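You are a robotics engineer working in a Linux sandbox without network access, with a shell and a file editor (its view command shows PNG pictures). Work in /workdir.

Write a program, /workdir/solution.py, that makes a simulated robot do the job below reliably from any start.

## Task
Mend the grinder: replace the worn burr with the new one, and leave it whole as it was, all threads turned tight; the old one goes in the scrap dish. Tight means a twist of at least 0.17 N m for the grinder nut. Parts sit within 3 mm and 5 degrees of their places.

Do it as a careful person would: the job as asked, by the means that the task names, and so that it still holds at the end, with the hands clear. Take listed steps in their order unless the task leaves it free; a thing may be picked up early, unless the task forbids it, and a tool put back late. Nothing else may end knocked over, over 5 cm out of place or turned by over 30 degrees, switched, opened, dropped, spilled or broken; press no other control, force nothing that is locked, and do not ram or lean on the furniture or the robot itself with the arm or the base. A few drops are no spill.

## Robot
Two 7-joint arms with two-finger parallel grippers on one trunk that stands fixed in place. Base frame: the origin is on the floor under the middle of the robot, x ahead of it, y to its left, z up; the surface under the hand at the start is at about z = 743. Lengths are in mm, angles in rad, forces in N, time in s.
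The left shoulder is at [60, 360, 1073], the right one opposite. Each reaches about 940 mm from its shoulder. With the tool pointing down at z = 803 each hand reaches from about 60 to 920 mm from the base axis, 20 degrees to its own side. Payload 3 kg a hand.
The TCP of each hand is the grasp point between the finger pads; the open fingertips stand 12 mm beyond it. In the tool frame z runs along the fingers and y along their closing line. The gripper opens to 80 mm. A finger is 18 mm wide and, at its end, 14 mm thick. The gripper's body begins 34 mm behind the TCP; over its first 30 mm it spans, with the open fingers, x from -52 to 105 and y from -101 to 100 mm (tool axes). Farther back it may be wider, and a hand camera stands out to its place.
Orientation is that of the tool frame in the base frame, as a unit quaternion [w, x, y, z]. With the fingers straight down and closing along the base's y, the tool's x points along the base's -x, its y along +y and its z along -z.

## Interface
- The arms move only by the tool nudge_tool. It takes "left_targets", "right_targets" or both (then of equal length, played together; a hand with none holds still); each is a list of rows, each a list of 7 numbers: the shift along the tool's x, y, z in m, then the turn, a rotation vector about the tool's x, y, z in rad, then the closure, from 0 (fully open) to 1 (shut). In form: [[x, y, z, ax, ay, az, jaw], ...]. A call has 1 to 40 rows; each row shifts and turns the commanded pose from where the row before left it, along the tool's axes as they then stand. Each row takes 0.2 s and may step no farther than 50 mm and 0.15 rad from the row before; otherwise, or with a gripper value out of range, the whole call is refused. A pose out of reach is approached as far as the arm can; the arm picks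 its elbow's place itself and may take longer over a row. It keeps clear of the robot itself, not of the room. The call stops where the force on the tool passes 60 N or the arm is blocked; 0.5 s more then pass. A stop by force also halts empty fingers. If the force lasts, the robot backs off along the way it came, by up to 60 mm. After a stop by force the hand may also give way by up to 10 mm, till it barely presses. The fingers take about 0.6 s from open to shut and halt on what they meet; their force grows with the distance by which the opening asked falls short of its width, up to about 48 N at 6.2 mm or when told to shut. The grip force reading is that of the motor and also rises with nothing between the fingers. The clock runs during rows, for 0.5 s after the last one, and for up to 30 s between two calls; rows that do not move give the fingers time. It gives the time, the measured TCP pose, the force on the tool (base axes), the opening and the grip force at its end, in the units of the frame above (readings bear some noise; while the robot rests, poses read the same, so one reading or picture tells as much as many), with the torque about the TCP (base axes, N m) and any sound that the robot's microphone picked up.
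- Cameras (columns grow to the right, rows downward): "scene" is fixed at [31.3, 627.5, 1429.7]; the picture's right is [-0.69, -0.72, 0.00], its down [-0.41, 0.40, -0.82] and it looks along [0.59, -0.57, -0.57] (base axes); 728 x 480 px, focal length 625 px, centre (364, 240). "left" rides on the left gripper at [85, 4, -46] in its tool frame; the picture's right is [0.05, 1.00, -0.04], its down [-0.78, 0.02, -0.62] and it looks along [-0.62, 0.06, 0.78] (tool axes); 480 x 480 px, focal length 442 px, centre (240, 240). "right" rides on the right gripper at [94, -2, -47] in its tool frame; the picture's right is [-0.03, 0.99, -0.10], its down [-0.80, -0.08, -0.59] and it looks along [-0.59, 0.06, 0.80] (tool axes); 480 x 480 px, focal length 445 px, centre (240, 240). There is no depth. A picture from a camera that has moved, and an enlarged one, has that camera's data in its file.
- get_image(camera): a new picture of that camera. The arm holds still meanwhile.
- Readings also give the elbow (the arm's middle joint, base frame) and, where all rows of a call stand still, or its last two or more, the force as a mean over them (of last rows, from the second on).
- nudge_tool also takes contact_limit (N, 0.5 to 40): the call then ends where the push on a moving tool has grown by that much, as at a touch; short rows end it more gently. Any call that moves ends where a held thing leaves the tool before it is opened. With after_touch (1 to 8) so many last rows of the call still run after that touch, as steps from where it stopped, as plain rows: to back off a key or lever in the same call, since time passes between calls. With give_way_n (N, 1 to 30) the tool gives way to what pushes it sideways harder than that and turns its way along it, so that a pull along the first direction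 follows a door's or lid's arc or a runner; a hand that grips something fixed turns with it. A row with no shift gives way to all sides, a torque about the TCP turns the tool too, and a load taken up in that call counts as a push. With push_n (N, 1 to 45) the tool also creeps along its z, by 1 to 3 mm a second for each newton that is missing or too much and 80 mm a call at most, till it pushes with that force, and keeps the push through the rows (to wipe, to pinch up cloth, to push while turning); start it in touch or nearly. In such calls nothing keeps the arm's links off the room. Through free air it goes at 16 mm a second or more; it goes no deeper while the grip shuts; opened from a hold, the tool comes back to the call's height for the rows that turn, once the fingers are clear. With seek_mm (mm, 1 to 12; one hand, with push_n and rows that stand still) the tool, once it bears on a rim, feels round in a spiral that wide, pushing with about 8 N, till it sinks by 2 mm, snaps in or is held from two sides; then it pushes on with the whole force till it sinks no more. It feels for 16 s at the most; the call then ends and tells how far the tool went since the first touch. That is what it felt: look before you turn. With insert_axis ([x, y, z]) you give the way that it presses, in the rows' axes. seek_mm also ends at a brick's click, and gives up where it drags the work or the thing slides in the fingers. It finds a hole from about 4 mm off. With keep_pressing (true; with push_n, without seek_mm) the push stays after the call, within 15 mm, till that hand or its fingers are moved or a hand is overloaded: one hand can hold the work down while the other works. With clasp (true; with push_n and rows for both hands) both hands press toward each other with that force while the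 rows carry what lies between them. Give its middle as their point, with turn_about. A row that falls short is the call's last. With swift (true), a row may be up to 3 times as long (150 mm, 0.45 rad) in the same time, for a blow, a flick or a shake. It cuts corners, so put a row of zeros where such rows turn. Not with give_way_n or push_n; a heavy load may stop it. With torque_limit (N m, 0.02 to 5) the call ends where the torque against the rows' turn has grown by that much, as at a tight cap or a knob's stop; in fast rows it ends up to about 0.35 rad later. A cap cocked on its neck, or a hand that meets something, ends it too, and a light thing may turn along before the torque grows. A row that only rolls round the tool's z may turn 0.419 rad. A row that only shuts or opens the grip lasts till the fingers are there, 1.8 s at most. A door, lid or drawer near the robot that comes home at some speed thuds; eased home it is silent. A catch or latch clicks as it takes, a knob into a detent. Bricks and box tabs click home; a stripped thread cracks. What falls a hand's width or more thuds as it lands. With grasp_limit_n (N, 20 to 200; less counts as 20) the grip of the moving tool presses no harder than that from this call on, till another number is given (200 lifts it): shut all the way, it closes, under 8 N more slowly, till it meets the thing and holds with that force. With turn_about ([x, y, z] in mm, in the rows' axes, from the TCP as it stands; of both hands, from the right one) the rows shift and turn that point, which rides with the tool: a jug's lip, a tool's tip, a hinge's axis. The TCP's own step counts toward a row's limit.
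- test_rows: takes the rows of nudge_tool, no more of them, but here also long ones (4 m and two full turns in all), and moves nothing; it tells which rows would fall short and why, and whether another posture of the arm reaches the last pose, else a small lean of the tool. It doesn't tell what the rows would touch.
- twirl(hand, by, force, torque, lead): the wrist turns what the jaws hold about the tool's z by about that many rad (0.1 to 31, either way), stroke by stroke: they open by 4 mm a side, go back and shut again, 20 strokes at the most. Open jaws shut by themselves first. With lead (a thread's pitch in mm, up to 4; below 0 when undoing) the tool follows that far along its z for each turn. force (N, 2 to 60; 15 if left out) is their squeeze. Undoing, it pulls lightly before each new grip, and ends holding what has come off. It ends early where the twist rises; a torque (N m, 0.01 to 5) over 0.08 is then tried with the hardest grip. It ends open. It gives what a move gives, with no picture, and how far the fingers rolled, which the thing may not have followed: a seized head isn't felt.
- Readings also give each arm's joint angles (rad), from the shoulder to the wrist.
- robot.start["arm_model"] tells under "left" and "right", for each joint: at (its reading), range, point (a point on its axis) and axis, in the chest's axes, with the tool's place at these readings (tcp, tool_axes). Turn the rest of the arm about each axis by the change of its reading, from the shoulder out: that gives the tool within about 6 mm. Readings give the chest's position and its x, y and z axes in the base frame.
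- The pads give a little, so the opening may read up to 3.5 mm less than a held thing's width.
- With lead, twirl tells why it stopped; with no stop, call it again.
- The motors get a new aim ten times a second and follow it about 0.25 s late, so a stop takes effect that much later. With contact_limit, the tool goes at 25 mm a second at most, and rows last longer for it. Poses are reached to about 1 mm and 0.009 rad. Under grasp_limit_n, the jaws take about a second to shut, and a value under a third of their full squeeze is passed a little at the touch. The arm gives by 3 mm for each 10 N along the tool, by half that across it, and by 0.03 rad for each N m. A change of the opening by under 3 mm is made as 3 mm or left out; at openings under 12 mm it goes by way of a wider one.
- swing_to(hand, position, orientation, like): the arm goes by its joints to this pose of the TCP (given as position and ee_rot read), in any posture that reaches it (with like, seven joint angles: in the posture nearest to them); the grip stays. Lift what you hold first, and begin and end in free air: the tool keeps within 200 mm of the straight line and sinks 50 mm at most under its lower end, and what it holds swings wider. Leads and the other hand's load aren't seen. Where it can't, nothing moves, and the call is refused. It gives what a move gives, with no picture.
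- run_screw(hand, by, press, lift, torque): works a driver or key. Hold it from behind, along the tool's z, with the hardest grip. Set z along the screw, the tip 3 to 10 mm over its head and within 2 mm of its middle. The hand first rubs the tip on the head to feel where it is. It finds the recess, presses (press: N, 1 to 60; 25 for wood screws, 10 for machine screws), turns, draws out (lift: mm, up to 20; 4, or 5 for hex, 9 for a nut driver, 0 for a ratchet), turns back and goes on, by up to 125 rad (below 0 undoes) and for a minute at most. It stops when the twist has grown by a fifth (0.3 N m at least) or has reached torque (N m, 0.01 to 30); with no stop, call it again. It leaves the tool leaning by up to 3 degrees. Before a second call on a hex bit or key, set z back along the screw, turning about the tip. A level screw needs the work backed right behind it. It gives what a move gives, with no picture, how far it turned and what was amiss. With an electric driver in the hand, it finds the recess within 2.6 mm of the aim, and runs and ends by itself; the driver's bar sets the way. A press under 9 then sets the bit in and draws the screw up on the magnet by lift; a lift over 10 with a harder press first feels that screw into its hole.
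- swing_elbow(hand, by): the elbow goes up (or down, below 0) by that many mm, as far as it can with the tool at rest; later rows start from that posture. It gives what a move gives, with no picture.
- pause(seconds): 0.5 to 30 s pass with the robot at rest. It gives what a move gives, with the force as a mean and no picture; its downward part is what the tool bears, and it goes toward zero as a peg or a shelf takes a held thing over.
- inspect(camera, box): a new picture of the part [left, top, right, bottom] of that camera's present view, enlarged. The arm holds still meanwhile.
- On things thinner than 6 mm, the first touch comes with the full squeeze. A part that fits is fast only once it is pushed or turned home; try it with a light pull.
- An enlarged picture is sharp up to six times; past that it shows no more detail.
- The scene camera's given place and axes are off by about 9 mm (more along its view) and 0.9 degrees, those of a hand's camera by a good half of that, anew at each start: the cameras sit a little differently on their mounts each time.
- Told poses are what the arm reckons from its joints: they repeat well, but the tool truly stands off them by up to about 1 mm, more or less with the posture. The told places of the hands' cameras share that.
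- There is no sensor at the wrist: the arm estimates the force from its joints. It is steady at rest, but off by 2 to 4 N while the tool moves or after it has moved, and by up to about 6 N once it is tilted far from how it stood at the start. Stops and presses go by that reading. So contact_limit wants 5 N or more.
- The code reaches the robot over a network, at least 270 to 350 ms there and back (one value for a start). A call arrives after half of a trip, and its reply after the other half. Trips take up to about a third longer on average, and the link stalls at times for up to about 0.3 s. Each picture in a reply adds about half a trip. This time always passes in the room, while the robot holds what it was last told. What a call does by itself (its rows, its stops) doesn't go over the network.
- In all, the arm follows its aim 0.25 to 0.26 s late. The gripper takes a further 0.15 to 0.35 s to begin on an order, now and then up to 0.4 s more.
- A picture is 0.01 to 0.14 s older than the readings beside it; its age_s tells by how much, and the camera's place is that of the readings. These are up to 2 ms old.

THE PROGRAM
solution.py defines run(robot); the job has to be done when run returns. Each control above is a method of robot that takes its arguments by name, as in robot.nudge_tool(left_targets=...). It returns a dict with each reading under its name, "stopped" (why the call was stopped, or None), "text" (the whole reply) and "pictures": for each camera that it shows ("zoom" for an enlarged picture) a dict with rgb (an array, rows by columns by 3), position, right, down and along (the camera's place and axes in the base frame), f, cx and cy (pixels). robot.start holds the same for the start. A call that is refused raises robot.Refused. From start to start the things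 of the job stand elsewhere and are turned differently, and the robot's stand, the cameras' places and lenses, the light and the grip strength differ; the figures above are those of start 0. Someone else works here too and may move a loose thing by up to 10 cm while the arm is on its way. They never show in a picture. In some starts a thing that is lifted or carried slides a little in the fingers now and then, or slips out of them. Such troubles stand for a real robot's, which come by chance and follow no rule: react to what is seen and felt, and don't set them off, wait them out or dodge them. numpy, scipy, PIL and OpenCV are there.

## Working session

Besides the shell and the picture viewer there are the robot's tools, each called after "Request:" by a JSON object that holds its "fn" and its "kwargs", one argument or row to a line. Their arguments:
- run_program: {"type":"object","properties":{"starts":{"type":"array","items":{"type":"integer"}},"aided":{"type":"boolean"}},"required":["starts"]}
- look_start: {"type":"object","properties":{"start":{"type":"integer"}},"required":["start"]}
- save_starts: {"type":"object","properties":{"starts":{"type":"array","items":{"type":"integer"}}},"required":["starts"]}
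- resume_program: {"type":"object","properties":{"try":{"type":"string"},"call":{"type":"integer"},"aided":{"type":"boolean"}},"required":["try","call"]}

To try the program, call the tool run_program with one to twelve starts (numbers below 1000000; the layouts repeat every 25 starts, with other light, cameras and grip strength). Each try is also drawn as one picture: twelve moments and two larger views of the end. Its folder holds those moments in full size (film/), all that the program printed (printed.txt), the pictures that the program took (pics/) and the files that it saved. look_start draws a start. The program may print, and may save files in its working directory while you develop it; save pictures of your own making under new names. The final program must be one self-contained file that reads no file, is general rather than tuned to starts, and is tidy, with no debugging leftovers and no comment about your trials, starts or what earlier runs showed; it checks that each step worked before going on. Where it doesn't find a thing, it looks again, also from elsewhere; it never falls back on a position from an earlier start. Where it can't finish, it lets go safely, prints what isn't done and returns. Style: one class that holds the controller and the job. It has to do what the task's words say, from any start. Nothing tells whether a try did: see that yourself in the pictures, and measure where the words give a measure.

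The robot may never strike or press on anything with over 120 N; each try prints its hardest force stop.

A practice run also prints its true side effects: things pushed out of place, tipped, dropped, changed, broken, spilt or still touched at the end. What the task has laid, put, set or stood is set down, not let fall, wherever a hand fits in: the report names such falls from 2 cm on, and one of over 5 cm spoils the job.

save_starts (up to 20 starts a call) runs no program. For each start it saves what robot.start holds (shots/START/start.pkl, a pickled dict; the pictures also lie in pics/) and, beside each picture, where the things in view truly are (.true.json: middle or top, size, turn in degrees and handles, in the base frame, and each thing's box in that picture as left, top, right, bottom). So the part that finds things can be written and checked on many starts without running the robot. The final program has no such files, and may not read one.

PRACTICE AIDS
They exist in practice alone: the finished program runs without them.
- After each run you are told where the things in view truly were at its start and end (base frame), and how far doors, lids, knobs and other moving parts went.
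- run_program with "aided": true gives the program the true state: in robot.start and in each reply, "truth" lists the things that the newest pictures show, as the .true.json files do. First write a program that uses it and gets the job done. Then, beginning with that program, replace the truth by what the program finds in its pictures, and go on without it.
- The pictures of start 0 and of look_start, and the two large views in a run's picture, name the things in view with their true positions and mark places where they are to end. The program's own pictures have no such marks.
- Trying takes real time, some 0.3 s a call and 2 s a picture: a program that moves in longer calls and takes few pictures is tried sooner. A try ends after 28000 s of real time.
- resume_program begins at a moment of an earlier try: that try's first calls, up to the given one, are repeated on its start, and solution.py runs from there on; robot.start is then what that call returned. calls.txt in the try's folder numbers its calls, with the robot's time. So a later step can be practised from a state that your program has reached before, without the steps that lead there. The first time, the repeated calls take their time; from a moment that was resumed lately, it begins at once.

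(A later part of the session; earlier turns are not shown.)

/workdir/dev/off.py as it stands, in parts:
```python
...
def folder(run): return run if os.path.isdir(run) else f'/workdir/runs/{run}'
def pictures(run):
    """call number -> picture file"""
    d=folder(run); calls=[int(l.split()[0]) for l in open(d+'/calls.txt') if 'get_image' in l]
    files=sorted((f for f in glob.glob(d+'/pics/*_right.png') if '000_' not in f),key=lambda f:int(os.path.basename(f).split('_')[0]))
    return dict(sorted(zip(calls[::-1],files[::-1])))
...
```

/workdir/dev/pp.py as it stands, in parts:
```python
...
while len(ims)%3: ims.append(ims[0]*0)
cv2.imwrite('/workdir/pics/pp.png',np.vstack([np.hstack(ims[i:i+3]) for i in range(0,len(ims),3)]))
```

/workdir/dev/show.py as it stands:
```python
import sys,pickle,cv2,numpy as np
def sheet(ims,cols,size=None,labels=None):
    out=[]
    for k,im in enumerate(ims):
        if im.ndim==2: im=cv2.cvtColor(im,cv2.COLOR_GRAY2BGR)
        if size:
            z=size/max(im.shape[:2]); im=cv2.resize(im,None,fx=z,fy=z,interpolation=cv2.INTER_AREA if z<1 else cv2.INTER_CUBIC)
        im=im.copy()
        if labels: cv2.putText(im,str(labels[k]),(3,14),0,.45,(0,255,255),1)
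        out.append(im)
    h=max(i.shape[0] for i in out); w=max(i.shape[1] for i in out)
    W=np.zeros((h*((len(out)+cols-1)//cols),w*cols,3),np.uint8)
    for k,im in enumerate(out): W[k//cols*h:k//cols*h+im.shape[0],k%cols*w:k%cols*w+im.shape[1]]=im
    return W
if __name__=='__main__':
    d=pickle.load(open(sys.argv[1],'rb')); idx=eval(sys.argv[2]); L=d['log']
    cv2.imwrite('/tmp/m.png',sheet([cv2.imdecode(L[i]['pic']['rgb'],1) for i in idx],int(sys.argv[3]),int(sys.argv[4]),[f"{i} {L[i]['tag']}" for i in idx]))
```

Request:
{"fn": "run_program", "kwargs": {
  "starts": [138,139,140,141,142,143,144,145,146,147,148,149]
}}

```text
start 138: the program ran to its end; ended at 828 s after 344 calls; force stops 0; side effects: none; picture: runs/046_start138/film.png
truly, at the start (base frame, mm): grinder foot middle [347.0, -161.0, 828.0], turned -85.0 degrees; burr middle [385.0, 0.0, 761.0], turned 37.0 degrees; grinder barrel middle [347.0, -161.0, 816.0], turned -85.0 degrees; grinder head middle [347.0, -161.0, 877.0], turned -85.0 degrees; grinder nut middle [347.0, -161.0, 906.0], turned -85.0 degrees; mill scrap top [520.0, -149.0, 752.0], turned -133.0 degrees; spares dish middle [372.0, -8.0, 754.0], turned -98.0 degrees; scrap dish middle [520.0, -149.0, 754.0], turned -133.0 degrees; box leaflet middle [772.0, -620.0, 885.0], turned -95.0 degrees
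truly, at the end (base frame, mm): grinder foot middle [346.0, -163.0, 828.0], turned -85.0 degrees; burr middle [347.0, -164.0, 778.0], turned -27.0 degrees; grinder barrel middle [347.0, -164.0, 816.0], turned -49.0 degrees; grinder head middle [347.0, -164.0, 877.0], turned -73.0 degrees; grinder nut middle [346.0, -163.0, 906.0], turned -115.0 degrees; worn burr middle [518.0, -151.0, 761.0], turned 20.0 degrees; mill scrap top [520.0, -149.0, 752.0], turned -133.0 degrees; spares dish middle [372.0, -8.0, 754.0], turned -98.0 degrees; scrap dish middle [520.0, -149.0, 754.0], turned -133.0 degrees
The grinder is mended.

start 139: the program ran to its end; ended at 1304 s after 619 calls; force stops 0; side effects: none; picture: runs/046_start139/film.png
truly, at the start (base frame, mm): grinder foot middle [713.0, -97.0, 811.0], turned -3.0 degrees; burr middle [525.0, -7.0, 746.0], turned -18.0 degrees; grinder barrel middle [713.0, -97.0, 799.0], turned -3.0 degrees; grinder head middle [713.0, -97.0, 859.0], turned -3.0 degrees; grinder nut middle [713.0, -97.0, 887.0], turned -3.0 degrees; mill scrap top [699.0, 134.0, 737.0], turned -19.0 degrees; spares dish middle [544.0, -27.0, 739.0], turned -36.0 degrees; scrap dish middle [699.0, 134.0, 739.0], turned -19.0 degrees
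truly, at the end (base frame, mm): grinder foot middle [716.0, -100.0, 811.0], turned -1.0 degrees; grinder barrel middle [716.0, -102.0, 799.0], turned 7.0 degrees; grinder head middle [716.0, -100.0, 859.0], turned 37.0 degrees; grinder nut middle [687.0, -227.0, 744.0], turned 86.0 degrees; worn burr middle [699.0, 133.0, 746.0], turned -15.0 degrees; mill scrap top [699.0, 134.0, 737.0], turned -19.0 degrees; spares dish middle [543.0, -27.0, 739.0], turned -36.0 degrees
Trying again: the head slipped out of the fingers.
Trying again: the head slipped out of the fingers.
Trying again: the nut slipped out of the fingers.
Trying again: the nut slipped out of the fingers.
Trying again: the nut slipped out of the fingers.
Trying again: the hand did not get at the nut.
Trying again: the hand did not get at the nut.
Trying again: the hand did not get at the nut.
Trying again: the hand did not get at the nut.
Trying again: the hand did not get at the nut.
Trying again: the hand did not get at the nut.
Trying again: the hand did not get at the nut.
Trying again: the hand did not get at the nut.
Trying again: the hand did not get at the nut.
Trying again: the hand did not get at the nut.
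Trying again: the hand did not get at the nut.
Trying again: the hand did not get at the nut.
Trying again: the hand did not get at the nut.
Giving up: it did not work in several tries. Not done: put on the nut, scrap the worn burr.

start 140: the program ran to its end; ended at 800 s after 343 calls; force stops 0; side effects: none; picture: runs/046_start140/film.png
truly, at the start (base frame, mm): grinder foot middle [579.0, 74.0, 820.0], turned -83.0 degrees; burr middle [460.0, 78.0, 753.0], turned -166.0 degrees; grinder barrel middle [579.0, 74.0, 808.0], turned -83.0 degrees; grinder head middle [579.0, 74.0, 870.0], turned -83.0 degrees; grinder nut middle [579.0, 74.0, 899.0], turned -83.0 degrees; mill scrap top [685.0, 120.0, 744.0], turned -66.0 degrees
truly, at the end (base frame, mm): grinder foot middle [583.0, 72.0, 820.0], turned -84.0 degrees; burr middle [584.0, 72.0, 770.0], turned -159.0 degrees; grinder barrel middle [585.0, 72.0, 808.0], turned -74.0 degrees; grinder head middle [584.0, 71.0, 870.0], turned -74.0 degrees; grinder nut middle [583.0, 72.0, 899.0], turned -71.0 degrees; worn burr middle [688.0, 119.0, 753.0], turned -77.0 degrees; mill scrap top [685.0, 120.0, 744.0], turned -66.0 degrees; spares dish middle [467.0, 97.0, 746.0], turned -36.0 degrees; scrap dish middle [685.0, 120.0, 746.0], turned -66.0 degrees
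The grinder is mended.

start 141: the program ran to its end; ended at 1007 s after 394 calls; force stops 0; side effects: none; picture: runs/046_start141/film.png
truly, at the start (base frame, mm): grinder foot middle [714.0, -8.0, 814.0], turned -96.0 degrees; burr middle [504.0, 39.0, 750.0], turned -7.0 degrees; grinder barrel middle [714.0, -8.0, 802.0], turned -96.0 degrees; grinder head middle [714.0, -8.0, 861.0], turned -96.0 degrees; grinder nut middle [714.0, -8.0, 890.0], turned -144.0 degrees; mill scrap top [744.0, 132.0, 741.0], turned -77.0 degrees; spares dish middle [520.0, 14.0, 743.0], turned -130.0 degrees; scrap dish middle [744.0, 132.0, 743.0], turned -77.0 degrees
truly, at the end (base frame, mm): grinder foot middle [719.0, -13.0, 814.0], turned -98.0 degrees; grinder barrel middle [720.0, -13.0, 802.0], turned -90.0 degrees; grinder head middle [719.0, -12.0, 861.0], turned -92.0 degrees; grinder nut middle [719.0, -13.0, 888.0], turned -100.0 degrees; worn burr middle [746.0, 133.0, 750.0], turned -94.0 degrees; mill scrap top [744.0, 132.0, 741.0], turned -77.0 degrees; spares dish middle [520.0, 14.0, 743.0], turned -130.0 degrees; scrap dish middle [744.0, 132.0, 743.0], turned -77.0 degrees
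The grinder is mended.

start 142: the program ran to its end; ended at 843 s after 346 calls; force stops 0; side effects: none; picture: runs/046_start142/film.png
truly, at the start (base frame, mm): grinder foot middle [554.0, -223.0, 826.0], turned -75.0 degrees; burr middle [412.0, 19.0, 762.0], turned 17.0 degrees; grinder barrel middle [554.0, -223.0, 814.0], turned -75.0 degrees; grinder head middle [554.0, -223.0, 873.0], turned -75.0 degrees; grinder nut middle [554.0, -223.0, 902.0], turned 167.0 degrees; mill scrap top [570.0, -58.0, 753.0], turned -129.0 degrees; scrap dish middle [570.0, -58.0, 755.0], turned -129.0 degrees; spares dish middle [426.0, 26.0, 755.0], turned -118.0 degrees
truly, at the end (base frame, mm): grinder foot middle [556.0, -226.0, 826.0], turned -75.0 degrees; grinder barrel middle [556.0, -228.0, 814.0], turned -59.0 degrees; grinder head middle [556.0, -227.0, 873.0], turned -59.0 degrees; grinder nut middle [556.0, -226.0, 901.0], turned -90.0 degrees; worn burr middle [566.0, -55.0, 762.0], turned -11.0 degrees; mill scrap top [570.0, -58.0, 753.0], turned -129.0 degrees; scrap dish middle [570.0, -58.0, 755.0], turned -129.0 degrees
The grinder is mended.

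start 143: the program ran to its end; ended at 920 s after 365 calls; force stops 0; side effects: none; picture: runs/046_start143/film.png
truly, at the start (base frame, mm): grinder foot middle [505.0, -95.0, 820.0], turned -114.0 degrees; burr middle [375.0, 54.0, 751.0], turned -157.0 degrees; grinder barrel middle [505.0, -95.0, 808.0], turned -114.0 degrees; grinder head middle [505.0, -95.0, 871.0], turned -114.0 degrees; grinder nut middle [505.0, -95.0, 901.0], turned -143.0 degrees; mill scrap top [545.0, 61.0, 742.0], turned -24.0 degrees; box leaflet middle [784.0, -504.0, 875.0], turned -98.0 degrees
truly, at the end (base frame, mm): grinder foot middle [505.0, -98.0, 820.0], turned -118.0 degrees; grinder barrel middle [505.0, -99.0, 808.0], turned -106.0 degrees; grinder head middle [505.0, -99.0, 871.0], turned -108.0 degrees; grinder nut middle [505.0, -98.0, 900.0], turned -134.0 degrees; worn burr middle [545.0, 62.0, 751.0], turned -75.0 degrees; mill scrap top [546.0, 61.0, 742.0], turned -24.0 degrees; scrap dish middle [546.0, 61.0, 744.0], turned -24.0 degrees; spares dish middle [392.0, 65.0, 744.0], turned -128.0 degrees
The grinder is mended.

start 144: the program ran to its end; ended at 933 s after 369 calls; force stops 0; side effects: none; picture: runs/046_start144/film.png
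truly, at the start (base frame, mm): grinder foot middle [533.0, -114.0, 811.0], turned -109.0 degrees; burr middle [479.0, 107.0, 745.0], turned 32.0 degrees; grinder barrel middle [533.0, -114.0, 799.0], turned -109.0 degrees; grinder head middle [533.0, -114.0, 860.0], turned -109.0 degrees; grinder nut middle [533.0, -114.0, 889.0], turned -109.0 degrees; mill scrap top [645.0, -18.0, 736.0], turned -94.0 degrees; spares dish middle [466.0, 115.0, 738.0], turned -102.0 degrees; scrap dish middle [645.0, -18.0, 738.0], turned -94.0 degrees
truly, at the end (base frame, mm): grinder foot middle [534.0, -117.0, 811.0], turned -111.0 degrees; grinder barrel middle [535.0, -119.0, 799.0], turned -105.0 degrees; grinder head middle [534.0, -117.0, 860.0], turned -105.0 degrees; grinder nut middle [534.0, -117.0, 889.0], turned -55.0 degrees; worn burr middle [646.0, -14.0, 745.0], turned -96.0 degrees; mill scrap top [645.0, -18.0, 736.0], turned -94.0 degrees; scrap dish middle [645.0, -18.0, 738.0], turned -94.0 degrees; spares dish middle [466.0, 115.0, 738.0], turned -102.0 degrees
The grinder is mended.

start 145: the program ran to its end; ended at 919 s after 365 calls; force stops 0; side effects: none; picture: runs/046_start145/film.png
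truly, at the start (base frame, mm): grinder foot middle [587.0, -62.0, 824.0], turned -71.0 degrees; burr middle [398.0, 71.0, 759.0], turned 137.0 degrees; grinder barrel middle [587.0, -62.0, 813.0], turned -71.0 degrees; grinder head middle [587.0, -62.0, 873.0], turned -71.0 degrees; grinder nut middle [587.0, -62.0, 901.0], turned -71.0 degrees; mill scrap top [681.0, 127.0, 750.0], turned -71.0 degrees; scrap dish middle [681.0, 127.0, 752.0], turned -71.0 degrees; spares dish middle [412.0, 67.0, 752.0], turned -77.0 degrees
truly, at the end (base frame, mm): grinder foot middle [587.0, -66.0, 824.0], turned -71.0 degrees; grinder barrel middle [587.0, -65.0, 813.0], turned -56.0 degrees; grinder head middle [587.0, -65.0, 873.0], turned -46.0 degrees; grinder nut middle [587.0, -66.0, 901.0], turned -21.0 degrees; worn burr middle [678.0, 128.0, 759.0], turned 172.0 degrees; mill scrap top [681.0, 128.0, 750.0], turned -71.0 degrees; spares dish middle [412.0, 67.0, 752.0], turned -77.0 degrees
The grinder is mended.

start 146: the program ran to its end; ended at 822 s after 345 calls; force stops 0; side effects: none; picture: runs/046_start146/film.png
truly, at the start (base frame, mm): grinder foot middle [598.0, -31.0, 829.0], turned -97.0 degrees; burr middle [678.0, 139.0, 759.0], turned -107.0 degrees; grinder barrel middle [598.0, -31.0, 817.0], turned -97.0 degrees; grinder head middle [598.0, -31.0, 881.0], turned -97.0 degrees; grinder nut middle [598.0, -31.0, 912.0], turned -135.0 degrees; mill scrap top [711.0, -96.0, 749.0], turned -50.0 degrees; spares dish middle [687.0, 123.0, 751.0], turned -77.0 degrees
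truly, at the end (base frame, mm): grinder foot middle [599.0, -33.0, 829.0], turned -98.0 degrees; burr middle [599.0, -33.0, 777.0], turned -11.0 degrees; grinder barrel middle [599.0, -34.0, 817.0], turned -105.0 degrees; grinder head middle [600.0, -33.0, 881.0], turned -88.0 degrees; grinder nut middle [599.0, -33.0, 911.0], turned -91.0 degrees; worn burr middle [714.0, -96.0, 759.0], turned -65.0 degrees; mill scrap top [711.0, -96.0, 749.0], turned -50.0 degrees; scrap dish middle [711.0, -96.0, 751.0], turned -50.0 degrees
The grinder is mended.

start 147: the program ran to its end; ended at 408 s after 167 calls; force stops 0; side effects: mill barrel on the floor; picture: runs/046_start147/film.png
truly, at the start (base frame, mm): grinder foot middle [560.0, 25.0, 823.0], turned -109.0 degrees; burr middle [540.0, 194.0, 758.0], turned -87.0 degrees; grinder barrel middle [560.0, 25.0, 811.0], turned -109.0 degrees; grinder head middle [560.0, 25.0, 870.0], turned -109.0 degrees; grinder nut middle [560.0, 25.0, 899.0], turned 155.0 degrees; mill scrap top [698.0, 141.0, 749.0], turned -151.0 degrees; spares dish middle [524.0, 208.0, 751.0], turned -73.0 degrees; scrap dish middle [698.0, 141.0, 751.0], turned -151.0 degrees
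truly, at the end (base frame, mm): grinder foot middle [561.0, 24.0, 823.0], turned -110.0 degrees; burr middle [540.0, 194.0, 758.0], turned -87.0 degrees; grinder head middle [701.0, -190.0, 766.0], turned -124.0 degrees; grinder nut middle [641.0, -365.0, 753.0], turned -74.0 degrees; worn burr middle [561.0, 24.0, 774.0], turned -110.0 degrees; mill scrap top [698.0, 141.0, 749.0], turned -151.0 degrees; spares dish middle [524.0, 208.0, 751.0], turned -73.0 degrees; scrap dish middle [698.0, 141.0, 751.0], turned -151.0 degrees
Trying again: the barrel slipped out of the fingers.
Giving up: the barrel was not found. Not done: lay aside the barrel, scrap the worn burr, put on the new burr, put on the barrel, put on the head, put on the nut, scrap the worn burr.

start 148: the program ran to its end; ended at 879 s after 378 calls; force stops 0; side effects: none; picture: runs/046_start148/film.png
truly, at the start (base frame, mm): grinder foot middle [458.0, -43.0, 828.0], turned -161.0 degrees; burr middle [395.0, 99.0, 762.0], turned -57.0 degrees; grinder barrel middle [458.0, -43.0, 816.0], turned -161.0 degrees; grinder head middle [458.0, -43.0, 876.0], turned -161.0 degrees; grinder nut middle [458.0, -43.0, 904.0], turned -161.0 degrees; mill scrap top [632.0, 58.0, 753.0], turned -11.0 degrees; spares dish middle [419.0, 106.0, 755.0], turned -62.0 degrees; scrap dish middle [632.0, 58.0, 755.0], turned -11.0 degrees; grinder leaflet middle [848.0, 60.0, 875.0], turned -80.0 degrees
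truly, at the end (base frame, mm): grinder foot middle [461.0, -46.0, 828.0], turned -162.0 degrees; grinder barrel middle [463.0, -47.0, 816.0], turned -119.0 degrees; grinder head middle [462.0, -46.0, 876.0], turned -149.0 degrees; grinder nut middle [461.0, -46.0, 904.0], turned 131.0 degrees; worn burr middle [632.0, 57.0, 762.0], turned -178.0 degrees; mill scrap top [632.0, 58.0, 753.0], turned -11.0 degrees; scrap dish middle [632.0, 58.0, 755.0], turned -11.0 degrees; spares dish middle [419.0, 106.0, 755.0], turned -62.0 degrees
Trying again: the barrel slipped out of the fingers.
The grinder is mended.

start 149: the program ran to its end; ended at 920 s after 363 calls; force stops 0; side effects: none; picture: runs/046_start149/film.png
truly, at the start (base frame, mm): grinder foot middle [534.0, -74.0, 809.0], turned -121.0 degrees; burr middle [420.0, 31.0, 743.0], turned -50.0 degrees; grinder barrel middle [534.0, -74.0, 797.0], turned -121.0 degrees; grinder head middle [534.0, -74.0, 857.0], turned -121.0 degrees; grinder nut middle [534.0, -74.0, 886.0], turned -121.0 degrees; mill scrap top [639.0, 84.0, 734.0], turned -56.0 degrees; spares dish middle [435.0, 29.0, 736.0], turned -85.0 degrees; scrap dish middle [639.0, 84.0, 736.0], turned -56.0 degrees
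truly, at the end (base frame, mm): grinder foot middle [536.0, -78.0, 809.0], turned -119.0 degrees; grinder barrel middle [537.0, -78.0, 797.0], turned -108.0 degrees; grinder head middle [536.0, -78.0, 857.0], turned -104.0 degrees; grinder nut middle [536.0, -78.0, 886.0], turned -105.0 degrees; worn burr middle [639.0, 85.0, 743.0], turned -104.0 degrees; mill scrap top [639.0, 84.0, 734.0], turned -56.0 degrees; scrap dish middle [639.0, 84.0, 736.0], turned -56.0 degrees; spares dish middle [435.0, 29.0, 736.0], turned -85.0 degrees
The grinder is mended.
```

```bash
cd /workdir; cd dev; cat > seq.py <<'E'
from off import *
# seq.py RUN t0 t1: the hand pictures of a time span -> pics/pp.png
r=sys.argv[1]; P=pictures(r); T={int(l.split()[0]):float(l.split()[1]) for l in open(folder(r)+'/calls.txt') if l[0].isdigit()}
ims=[]
for k,f in P.items():
    if float(sys.argv[2])<T[k]<float(sys.argv[3]):
        im=cv2.resize(cv2.imread(f),(220,220),interpolation=cv2.INTER_AREA); cv2.putText(im,f'#{k} {T[k]:.0f}s',(5,16),0,.5,(0,255,255),1); ims.append(im)
ims=ims[:30]
while len(ims)%6: ims.append(ims[0]*0)
cv2.imwrite('/workdir/pics/pp.png',np.vstack([np.hstack(ims[i:i+6]) for i in range(0,len(ims),6)]))
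E
python seq.py 046_start139 1000 1190
```

```text
(no output)
```

View /workdir/pics/pp.png

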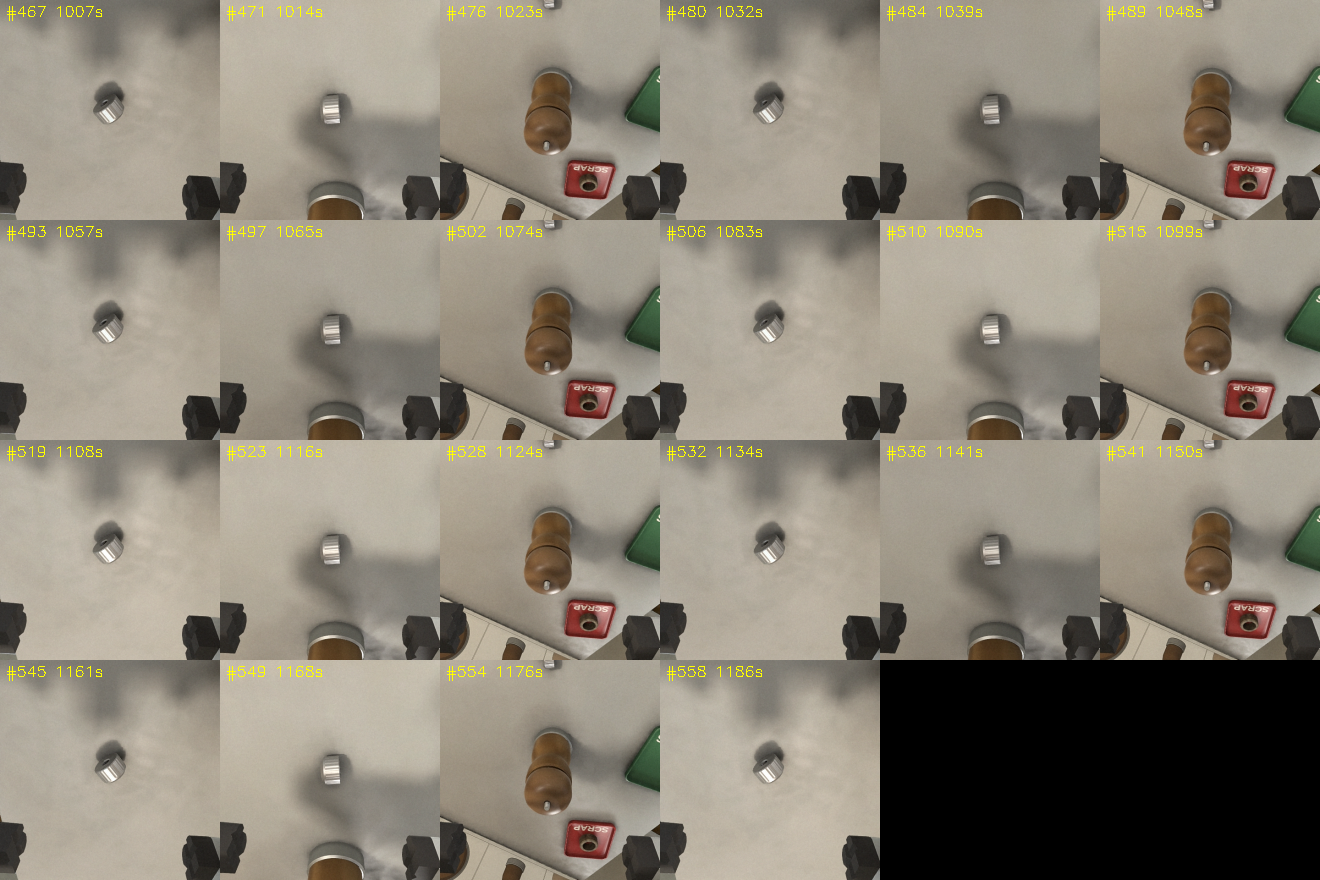

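View /workdir/runs/046_start147/film.png

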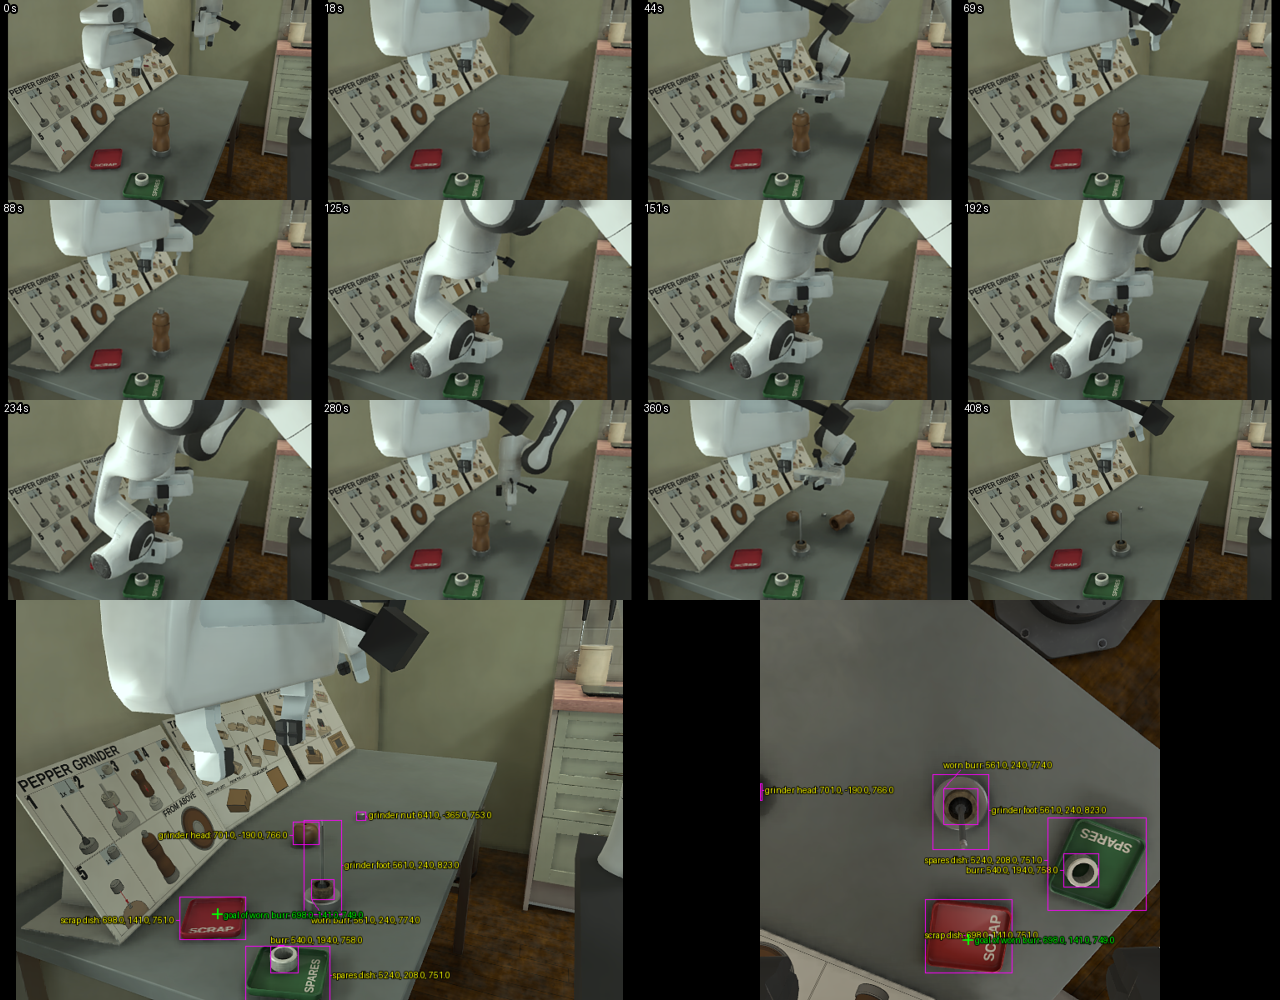

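```bash
cd /workdir && ls src dev data | head -100
```

```text
data:
a0.pkl
a13.pkl
a17.pkl
a6.pkl
arm.pkl
flip
r023
r025
r026
r029
r030
r031
r033
r034
reach.pkl
reach.txt
solution_v6.py
solution_v7.py
src_v1
src_v2
src_v3
src_v4
src_v5
src_v6
src_v7

dev:
arm.py
arm2.py
arm3.py
arm4.py
arm5.py
arm6.py
base.py
build.sh
cal.py
cf.py
cf2.py
conf.py
drift.py
ends.py
fake.py
felt.py
fl.py
fp.py
k1.py
keep.sh
lg.py
lint.py
ly.py
m1.py
maps.py
mont.py
nutz.py
odd.py
off.py
p1.py
p2.py
pp.py
prof.py
reach.py
sec.py
seq.py
show.py
slides.py
st.py
sub.py
t1.py
t2.py
t3.py
tail.py
tints.py
tw.py
x_drop.py
x_drop2.py
x_ease.py
x_flip.py
x_seek.py
x_stick.py
x_stick2.py
x_stick3.py
x_survey.py
x_twist.py

src:
00_head.py
10_init.py
20_motion.py
30_vision.py
40_room.py
50_finding.py
60_handling.py
70_nut.py
80_job.py
99_run.py
```

```bash
cd /workdir && cat src/00_head.py src/10_init.py src/20_motion.py
```

```text
"""Mend the grinder: take it apart, swap the worn burr for the new one, and put it together again.

The right hand looks and handles the parts; the left one steadies the grinder while the nut is turned.
Lengths are in mm. A pose of a hand is [x, y, z, heading, dip]: its closing line is always level,
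the heading is the compass direction of its camera side, and the dip is how steeply its fingers point down.
"""
from contextlib import suppress
from copy import copy
from functools import partial
from operator import itemgetter
from types import SimpleNamespace

import cv2
import numpy as np
from scipy import ndimage
from scipy.spatial.transform import Rotation

DEG = np.pi / 180
UP = np.array([0., 0., 1.])
RATING = itemgetter(0)
SIDE = {'left': -1, 'right': 1}
ROW_TIME = 0.2
FULL_OPENING = 80
UPPER_ARM_LENGTH, FOREARM_LENGTH, FOREARM_KINK, WRIST_OFFSET, HAND_LENGTH = 327, 393, 12 * DEG, 88, 207
ROUGH_TABLE_HEIGHT = 741
LEFT_REST = np.array([420, 420, 1130, -np.pi, np.pi / 2])

# All parts are round. Their sections at nominal size: radius, height, and whether the corner shows as a line.
SECTIONS = {
    'foot': [(0, 0, 0), (33, 0, 1), (33, 18.8, 1), (30.8, 21, 1), (12, 21, 0), (6, 40, 0), (3.1, 42, 0),
             (3.1, 159.7, 1), (2, 160.8, 1), (0, 160.8, 0)],
    'burr': [(13.7, 0, 1), (17.8, 0, 0), (19.5, 1.6, 1), (19.5, 17.2, 1), (17.8, 18.8, 0), (13.7, 18.8, 1)],
    'barrel': [(21, 0, 1), (28.4, 0, 1), (29.8, 1.3, 0), (29.8, 28, 0), (29.4, 32, 0), (28.3, 37, 0),
               (25.1, 50, 0), (24.6, 56, 0), (24.8, 59, 0), (28.9, 73, 0), (29.6, 78, 0), (29.8, 83, 0),
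               (29.9, 93.1, 1), (27.9, 95.3, 1), (17, 95.3, 1), (15.3, 93.7, 1), (15.3, 20, 0), (21, 20, 0)],
    'head': [(7.3, 0, 1), (13.4, 0, 1), (14.9, 1.5, 0), (14.9, 7, 0), (26.1, 7, 1), (28.8, 11.8, 0),
             (28.8, 27.5, 0), (27.8, 31.4, 0), (26.7, 34.5, 0), (21.5, 39.7, 0), (17, 41.2, 0), (12, 42.2, 0),
             (3.9, 42.3, 1), (3.9, 7, 0)],
    'nut': [(0, 10, 0), (3.9, 10, 0), (3.9, 0, 1), (11.8, 0, 1), (11.8, 12.5, 1), (8.8, 15.3, 1), (0, 15.3, 0)],
}
# Height of each part's underside in the whole grinder, and of the grasp point over that underside.
SEAT = {'foot': 0, 'burr': 21, 'barrel': 21, 'head': 109, 'nut': 151.8}
GRASP = {'burr': 13, 'barrel': 55, 'head': 24, 'nut': 15}
# The barrel is held most surely by its waist; where the hand does not fit there, it takes the collar above.
BARREL_COLLAR = 80
# How much room is left beneath a travelling hand, and beneath a carried part, which may slide in the fingers.
HEADROOM = {'hand': 28, 'burr': 28, 'barrel': 52, 'head': 30, 'nut': 28}
# How loosely each part sits in the grinder along the three axes, compared with the others.
PLAY = {'foot': (0, 0, 0), 'burr': (1, 1, 1), 'barrel': (1, 1, 1), 'head': (1, 1, 1), 'nut': (1, 1, 4)}
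# The dips at which the hand fits beside or over the shaft, and those for work on the table.
SHAFT_DIPS = {'burr': [22 * DEG], 'barrel': [10 * DEG, 22 * DEG, 34 * DEG], 'head': [90 * DEG], 'nut': [90 * DEG]}
BURR_DIPS = np.array([26, 32, 38, 44, 50]) * DEG
ALL_DIPS = np.array([6, 12, 17, 22, 27, 32, 38, 46, 60, 75, 90, 100, 110, 120]) * DEG
# Bounds on how much redder than the table a part is, as the logarithm of red over green.
REDNESS = {'barrel': (0.1, 0.55), 'head': (0.1, 0.55), 'worn burr': (0.04, 0.55), 'new burr': (-0.17, 0.15),
           'nut': (-0.17, 0.18)}
# The share of its outline that has to lie on edges for a part to count as seen.
SEEN = 0.48
# One stroke of the wrist on the nut, how far the thread leads it in one, and how deep it sits before the thread.
STROKE, LEAD, NUT_CHAMFER = 1.4, 0.24, 3
# Twists on the nut in N m: the one that counts as tight, and the one of the last stroke.
TIGHT, LAST_TWIST = 0.3, 0.45
BACK_OFF = 75
SURVEY = [(700, -330), (430, -330), (430, 40), (700, 40)]
WORKPLACE = np.array([620, -30])
WIDER_SURVEY = [(560, 180), (560, -150), (560, -620)]
DISH_FLOOR, DISH_RIM = 4, 12

# The map of the room, seen from above: x runs down its rows and y along its columns.
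CELL = 2
MAP_CORNER = np.array([100, -1000])
MAP = np.stack(np.mgrid[:550, :800], -1) * CELL + MAP_CORNER


def rotation(vector):
    return Rotation.from_rotvec(vector).as_matrix()


def unit(vectors):
    return vectors / np.maximum(np.linalg.norm(vectors, axis=-1, keepdims=True), 1e-9)


def compass(angle):
    return np.stack([np.cos(angle), np.sin(angle), np.zeros_like(angle)], -1)


def frame_around(axis):
    """Three square axes, as columns, of which the last is the given one."""
    side = unit(np.cross(np.eye(3)[np.argmin(np.abs(axis))], axis))
    return np.stack([side, np.cross(axis, side), axis], 1)


def tool_axes(heading, dip):
    c, s = np.cos(heading), np.sin(heading)
    return np.array([[c * np.sin(dip), s, c * np.cos(dip)],
                     [s * np.sin(dip), -c, s * np.cos(dip)],
                     [np.cos(dip), 0., -np.sin(dip)]])


def pose(point, heading, dip=90 * DEG):
    return np.array([*point, heading, dip], float)


def shifted(hand_pose, shift):
    return hand_pose + np.r_[shift, 0, 0]


def backed(hand_pose, distance=BACK_OFF):
    return shifted(hand_pose, -distance * tool_axes(*hand_pose[3:])[:, 2])


def box(low, high, spacing):
    """Points all over the faces of a box."""
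    points = np.stack(np.meshgrid(*[np.linspace(a, b, int((b - a) / spacing) + 2) for a, b in zip(low, high)]), -1)
    return points[((points == low) | (points == high)).any(-1)]


FINGER = np.r_[box((-9, 0, -10), (9, 14, 12), 4), box((-10, 6, -34), (10, 24, -14), 6)]
PALM = np.r_[box((-16, -101, -65), (16, 101, -35), 7), box((-28, -101, -125), (28, 101, -70), 10),
             box((-52, -17, -90), (-28, 17, -50), 7), box((25, -6, -112), (95, 6, -85), 10),
             box((-13, -13, -13), (13, 13, 13), 7) @ rotation([0, 34 * DEG, 0]) + (103, 0, -69),
             box((-48, -70, -170), (70, 70, -125), 12), box((-50, -50, -290), (50, 50, -175), 12),
             box((0, -120, -260), (130, 120, -160), 14)]
# The wrist and the forearm, from the joint between them, whose axis is y.
WRIST = box((-42, -50, -48), (60, 44, 44), 24)
FOREARM = box((-45, -45, -260), (45, 125, 45), 24)


def hand_points(hand_pose, opening):
    finger = FINGER + (0, opening / 2, 0)
    return hand_pose[:3] + np.r_[finger, finger * (1, -1, 1), PALM] @ tool_axes(*hand_pose[3:]).T


def cells(points):
    index = np.clip((points[..., :2] - MAP_CORNER) / CELL + 0.5, 0, np.array(MAP.shape[:2]) - 1).astype(int)
    return index[..., 0], index[..., 1]


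def square(radius, step):
    return np.mgrid[-radius:radius + 1:step, -radius:radius + 1:step, :1].reshape(3, -1).T.astype(float)


def inset(mask):
    """How far each cell of the map lies inside a mask."""
    return CELL * np.minimum(cv2.distanceTransform(mask.astype(np.uint8), cv2.DIST_L2, 5), sum(mask.shape))


def main_patch(mask, middle):
    """The patch of a mask that fills most of the map around a point."""
    patches, count = ndimage.label(mask)
    nearness = np.exp(-((MAP - middle[:2]) ** 2).sum(2) / 180 ** 2)
    return patches == 1 + np.bincount(patches.ravel(), nearness.ravel())[1:].argmax() if count else mask


def bounding_line(within, around):
    """From how far along some direction the cells within and around a patch lie: the length and the place of
    the longest straight border across that direction which has nearly all of the patch before it."""
    lengths, places = np.histogram(around, np.percentile(within, 94) + np.arange(0, 240, 6))
    return lengths.max(), places[lengths.argmax()] + 3


def lathe(section):
    """What is needed to draw a round part: rings at its corners, slices of its walls, and its depth field."""
    section = np.array(section, float)
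    corners = section[:, :2]
    walls = np.roll(corners, -1, 0) - corners
    normals = unit(walls[:, ::-1] * [1, -1])
    rings, slices = [], []
    for i, (radius, height, sharp) in enumerate(section):
        for angle in np.linspace(0, 2 * np.pi, int(np.ceil(2.5 * radius)), endpoint=False):
            rings.append([radius, height, angle, sharp, *normals[i - 1], *normals[i]])
        count = int(np.ceil(np.linalg.norm(walls[i]) / 2))
        slices += [[*(corners[i] + walls[i] * (k + 0.5) / count), *normals[i]] for k in range(count)]
    rings, slices = np.array(rings), np.array(slices)
    skin = np.concatenate([compass(np.linspace(0, 2 * np.pi, int(3.5 * radius) + 2)) * radius + UP * height
                           for radius, height in slices[:, :2]])
    solid = np.zeros((int(4 * corners[:, 1].max()) + 80, 400), np.uint8)
    for side in (1, -1):
        cv2.fillPoly(solid, [np.round((corners * [side, 1] + [50, 10]) * 64).astype(np.int32)], 1, shift=4)
    field = (cv2.distanceTransform(1 - solid, cv2.DIST_L2, 5) - cv2.distanceTransform(solid, cv2.DIST_L2, 5)) / 4
    return SimpleNamespace(rings=rings, slices=slices, skin=skin, field=field[:, 200:],
                           radius=corners[:, 0].max(), height=corners[:, 1].max())


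SHAPES = {kind: lathe(section) for kind, section in SECTIONS.items()}


class GrinderMender:
    """The controller and the job. LookupError means that a step missed and is worth another try;
    RuntimeError means that the job cannot go on."""

    def __init__(self, robot):
        self.robot = robot
        self.state = robot.start
        self.opening = {hand: min(FULL_OPENING, self.state[hand + '_opening']) for hand in ('left', 'right')}
        self.aim = {hand: self.measured(hand) for hand in self.opening}
        picture = robot.start['pictures']['right']
        at, axes = self.measured('right')
        self.mount = (axes.T @ (picture['position'] - at),
                      axes.T @ np.array([picture['right'], picture['down'], picture['along']]).T)
        self.eye_at, self.eye_axes = self.mount
        self.scale = self.sharpness = 1.
        self.table = ROUGH_TABLE_HEIGHT
        self.table_tint = np.zeros(2)
        self.top = np.ones(MAP.shape[:2], bool)
        self.ground = np.zeros(MAP.shape[:2], np.float32)
        self.things, self.dishes = {}, {}
        self.lost, self.dropped = {}, set()
        self.held = None
        self.steadying = None
        self.tight = False
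        self.whim = self.refusals = 0
        self.dice = np.random.default_rng(0)

    # ---------------------------------------------------------------- moving the hands

    def measured(self, hand):
        w, x, y, z = self.state[hand + '_ee_rot']
        return np.array(self.state[hand + '_position'], float), Rotation.from_quat([x, y, z, w]).as_matrix()

    def from_shoulder(self, hand, point):
        """The compass direction and level distance of a point from a hand's shoulder."""
        offset = np.asarray(point)[..., :2] - self.robot.start['arm_model'][hand]['point'][0][:2]
        return np.arctan2(offset[..., 1], offset[..., 0]), np.linalg.norm(offset, axis=-1)

    def here(self, hand='right'):
        """The pose that a hand was last sent to; the heading counts how far the wrist is wound."""
        at, axes = self.aim[hand]
        joints = self.state[hand + '_joint angles']
        wound = self.from_shoulder(hand, at)[0] + SIDE[hand] * (np.pi - joints[6] - 0.8 * joints[4])
        heading = np.arctan2(axes[0, 1], -axes[1, 1])
        heading += 2 * np.pi * np.round((wound - heading) / (2 * np.pi))
        return pose(at, heading, np.arctan2(-axes[2, 2], axes[2, 0]))

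    def jaw(self, hand):
        return float(1 - self.opening[hand] / FULL_OPENING)

    def rows(self, hand, path, step, turn):
        """Rows that lead a hand through the poses of a path, rounded as the robot takes them."""
        (at, axes), last, rows = self.aim[hand], self.here(hand), []
        for goal in path:
            change = goal - last
            count = int(np.ceil(max(np.linalg.norm(change[:3]) / step, np.hypot(*change[3:]) / turn, 1)))
            for between in np.linspace(last, goal, count + 1)[1:]:
                shift = np.round(axes.T @ (between[:3] - at), 1)
                spin = Rotation.from_matrix(axes.T @ tool_axes(*between[3:])).as_rotvec()
                spin = np.round(spin / max(1, np.linalg.norm(spin) / (1.1 * turn)), 4)
                rows.append([*(shift / 1000).tolist(), *spin.tolist(), self.jaw(hand)])
                at, axes = at + axes @ shift, axes @ rotation(spin)
            last = goal
        return rows

    def nudge(self, hand, rows, **options):
        """Play rows and keep track of where they aim. Tells whether the hand was stopped."""
        self.state = self.robot.nudge_tool(**{hand + '_targets': rows}, **options)
        self.opening[hand] = FULL_OPENING * (1 - rows[-1][6])
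        at, axes = self.aim[hand]
        for row in rows:
            at, axes = at + 1000 * axes @ row[:3], axes @ rotation(row[3:6])
        stopped = self.state['stopped']
        short = not stopped and 'out of reach' in self.state['text']
        self.aim[hand] = (at, axes)
        if stopped or short:
            self.aim = {each: self.measured(each) for each in self.aim}
        if self.held and hand == 'right':
            self.check_hold()
        if short and np.linalg.norm(self.aim[hand][0] - at) + 100 * np.abs(self.aim[hand][1] - axes).max() > 4:
            raise LookupError(f'the {hand} arm fell short')
        if 'leant on' in self.state['text']:
            raise LookupError('an arm brushed against something')
        return bool(stopped)

    def go(self, *path, hand='right', speed=200, **options):
        """Move through free air."""
        rows = self.rows(hand, path, speed * ROW_TIME, 0.13)
        for first in range(0, len(rows), 40):
            if self.nudge(hand, rows[first:first + 40], **options):
                raise LookupError(f"the {hand} arm was stopped: {self.state['stopped']}")
        (at, axes), (true_at, true_axes) = self.aim[hand], self.measured(hand)
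        share = 0.4 if np.linalg.norm(true_at - at) < 1.5 else 1
        self.aim[hand] = (at + share * (true_at - at),
                          axes @ rotation(share * Rotation.from_matrix(axes.T @ true_axes).as_rotvec()))

    def creep(self, *path, hand='right', limit=9, speed=19):
        """Move slowly till something is felt. Gives the distance that is left."""
        rows = self.rows(hand, path, speed * ROW_TIME, 0.05)
        for first in range(0, len(rows), 40):
            if self.nudge(hand, rows[first:first + 40], contact_limit=limit):
                break
        return np.linalg.norm(self.measured(hand)[0] - path[-1][:3])

    def grip(self, opening, hand='right', **options):
        self.opening[hand] = min(opening, FULL_OPENING)
        self.nudge(hand, [[0.] * 6 + [self.jaw(hand)]], **options)
        return self.state[hand + '_opening']

    def in_reach(self, path, hand='right'):
        try:
            reply = self.robot.test_rows(**{hand + '_targets': self.rows(hand, path, 1000, 0.45)})
        except self.robot.Refused:
            return False
        return 'fall short' not in reply['text']
```

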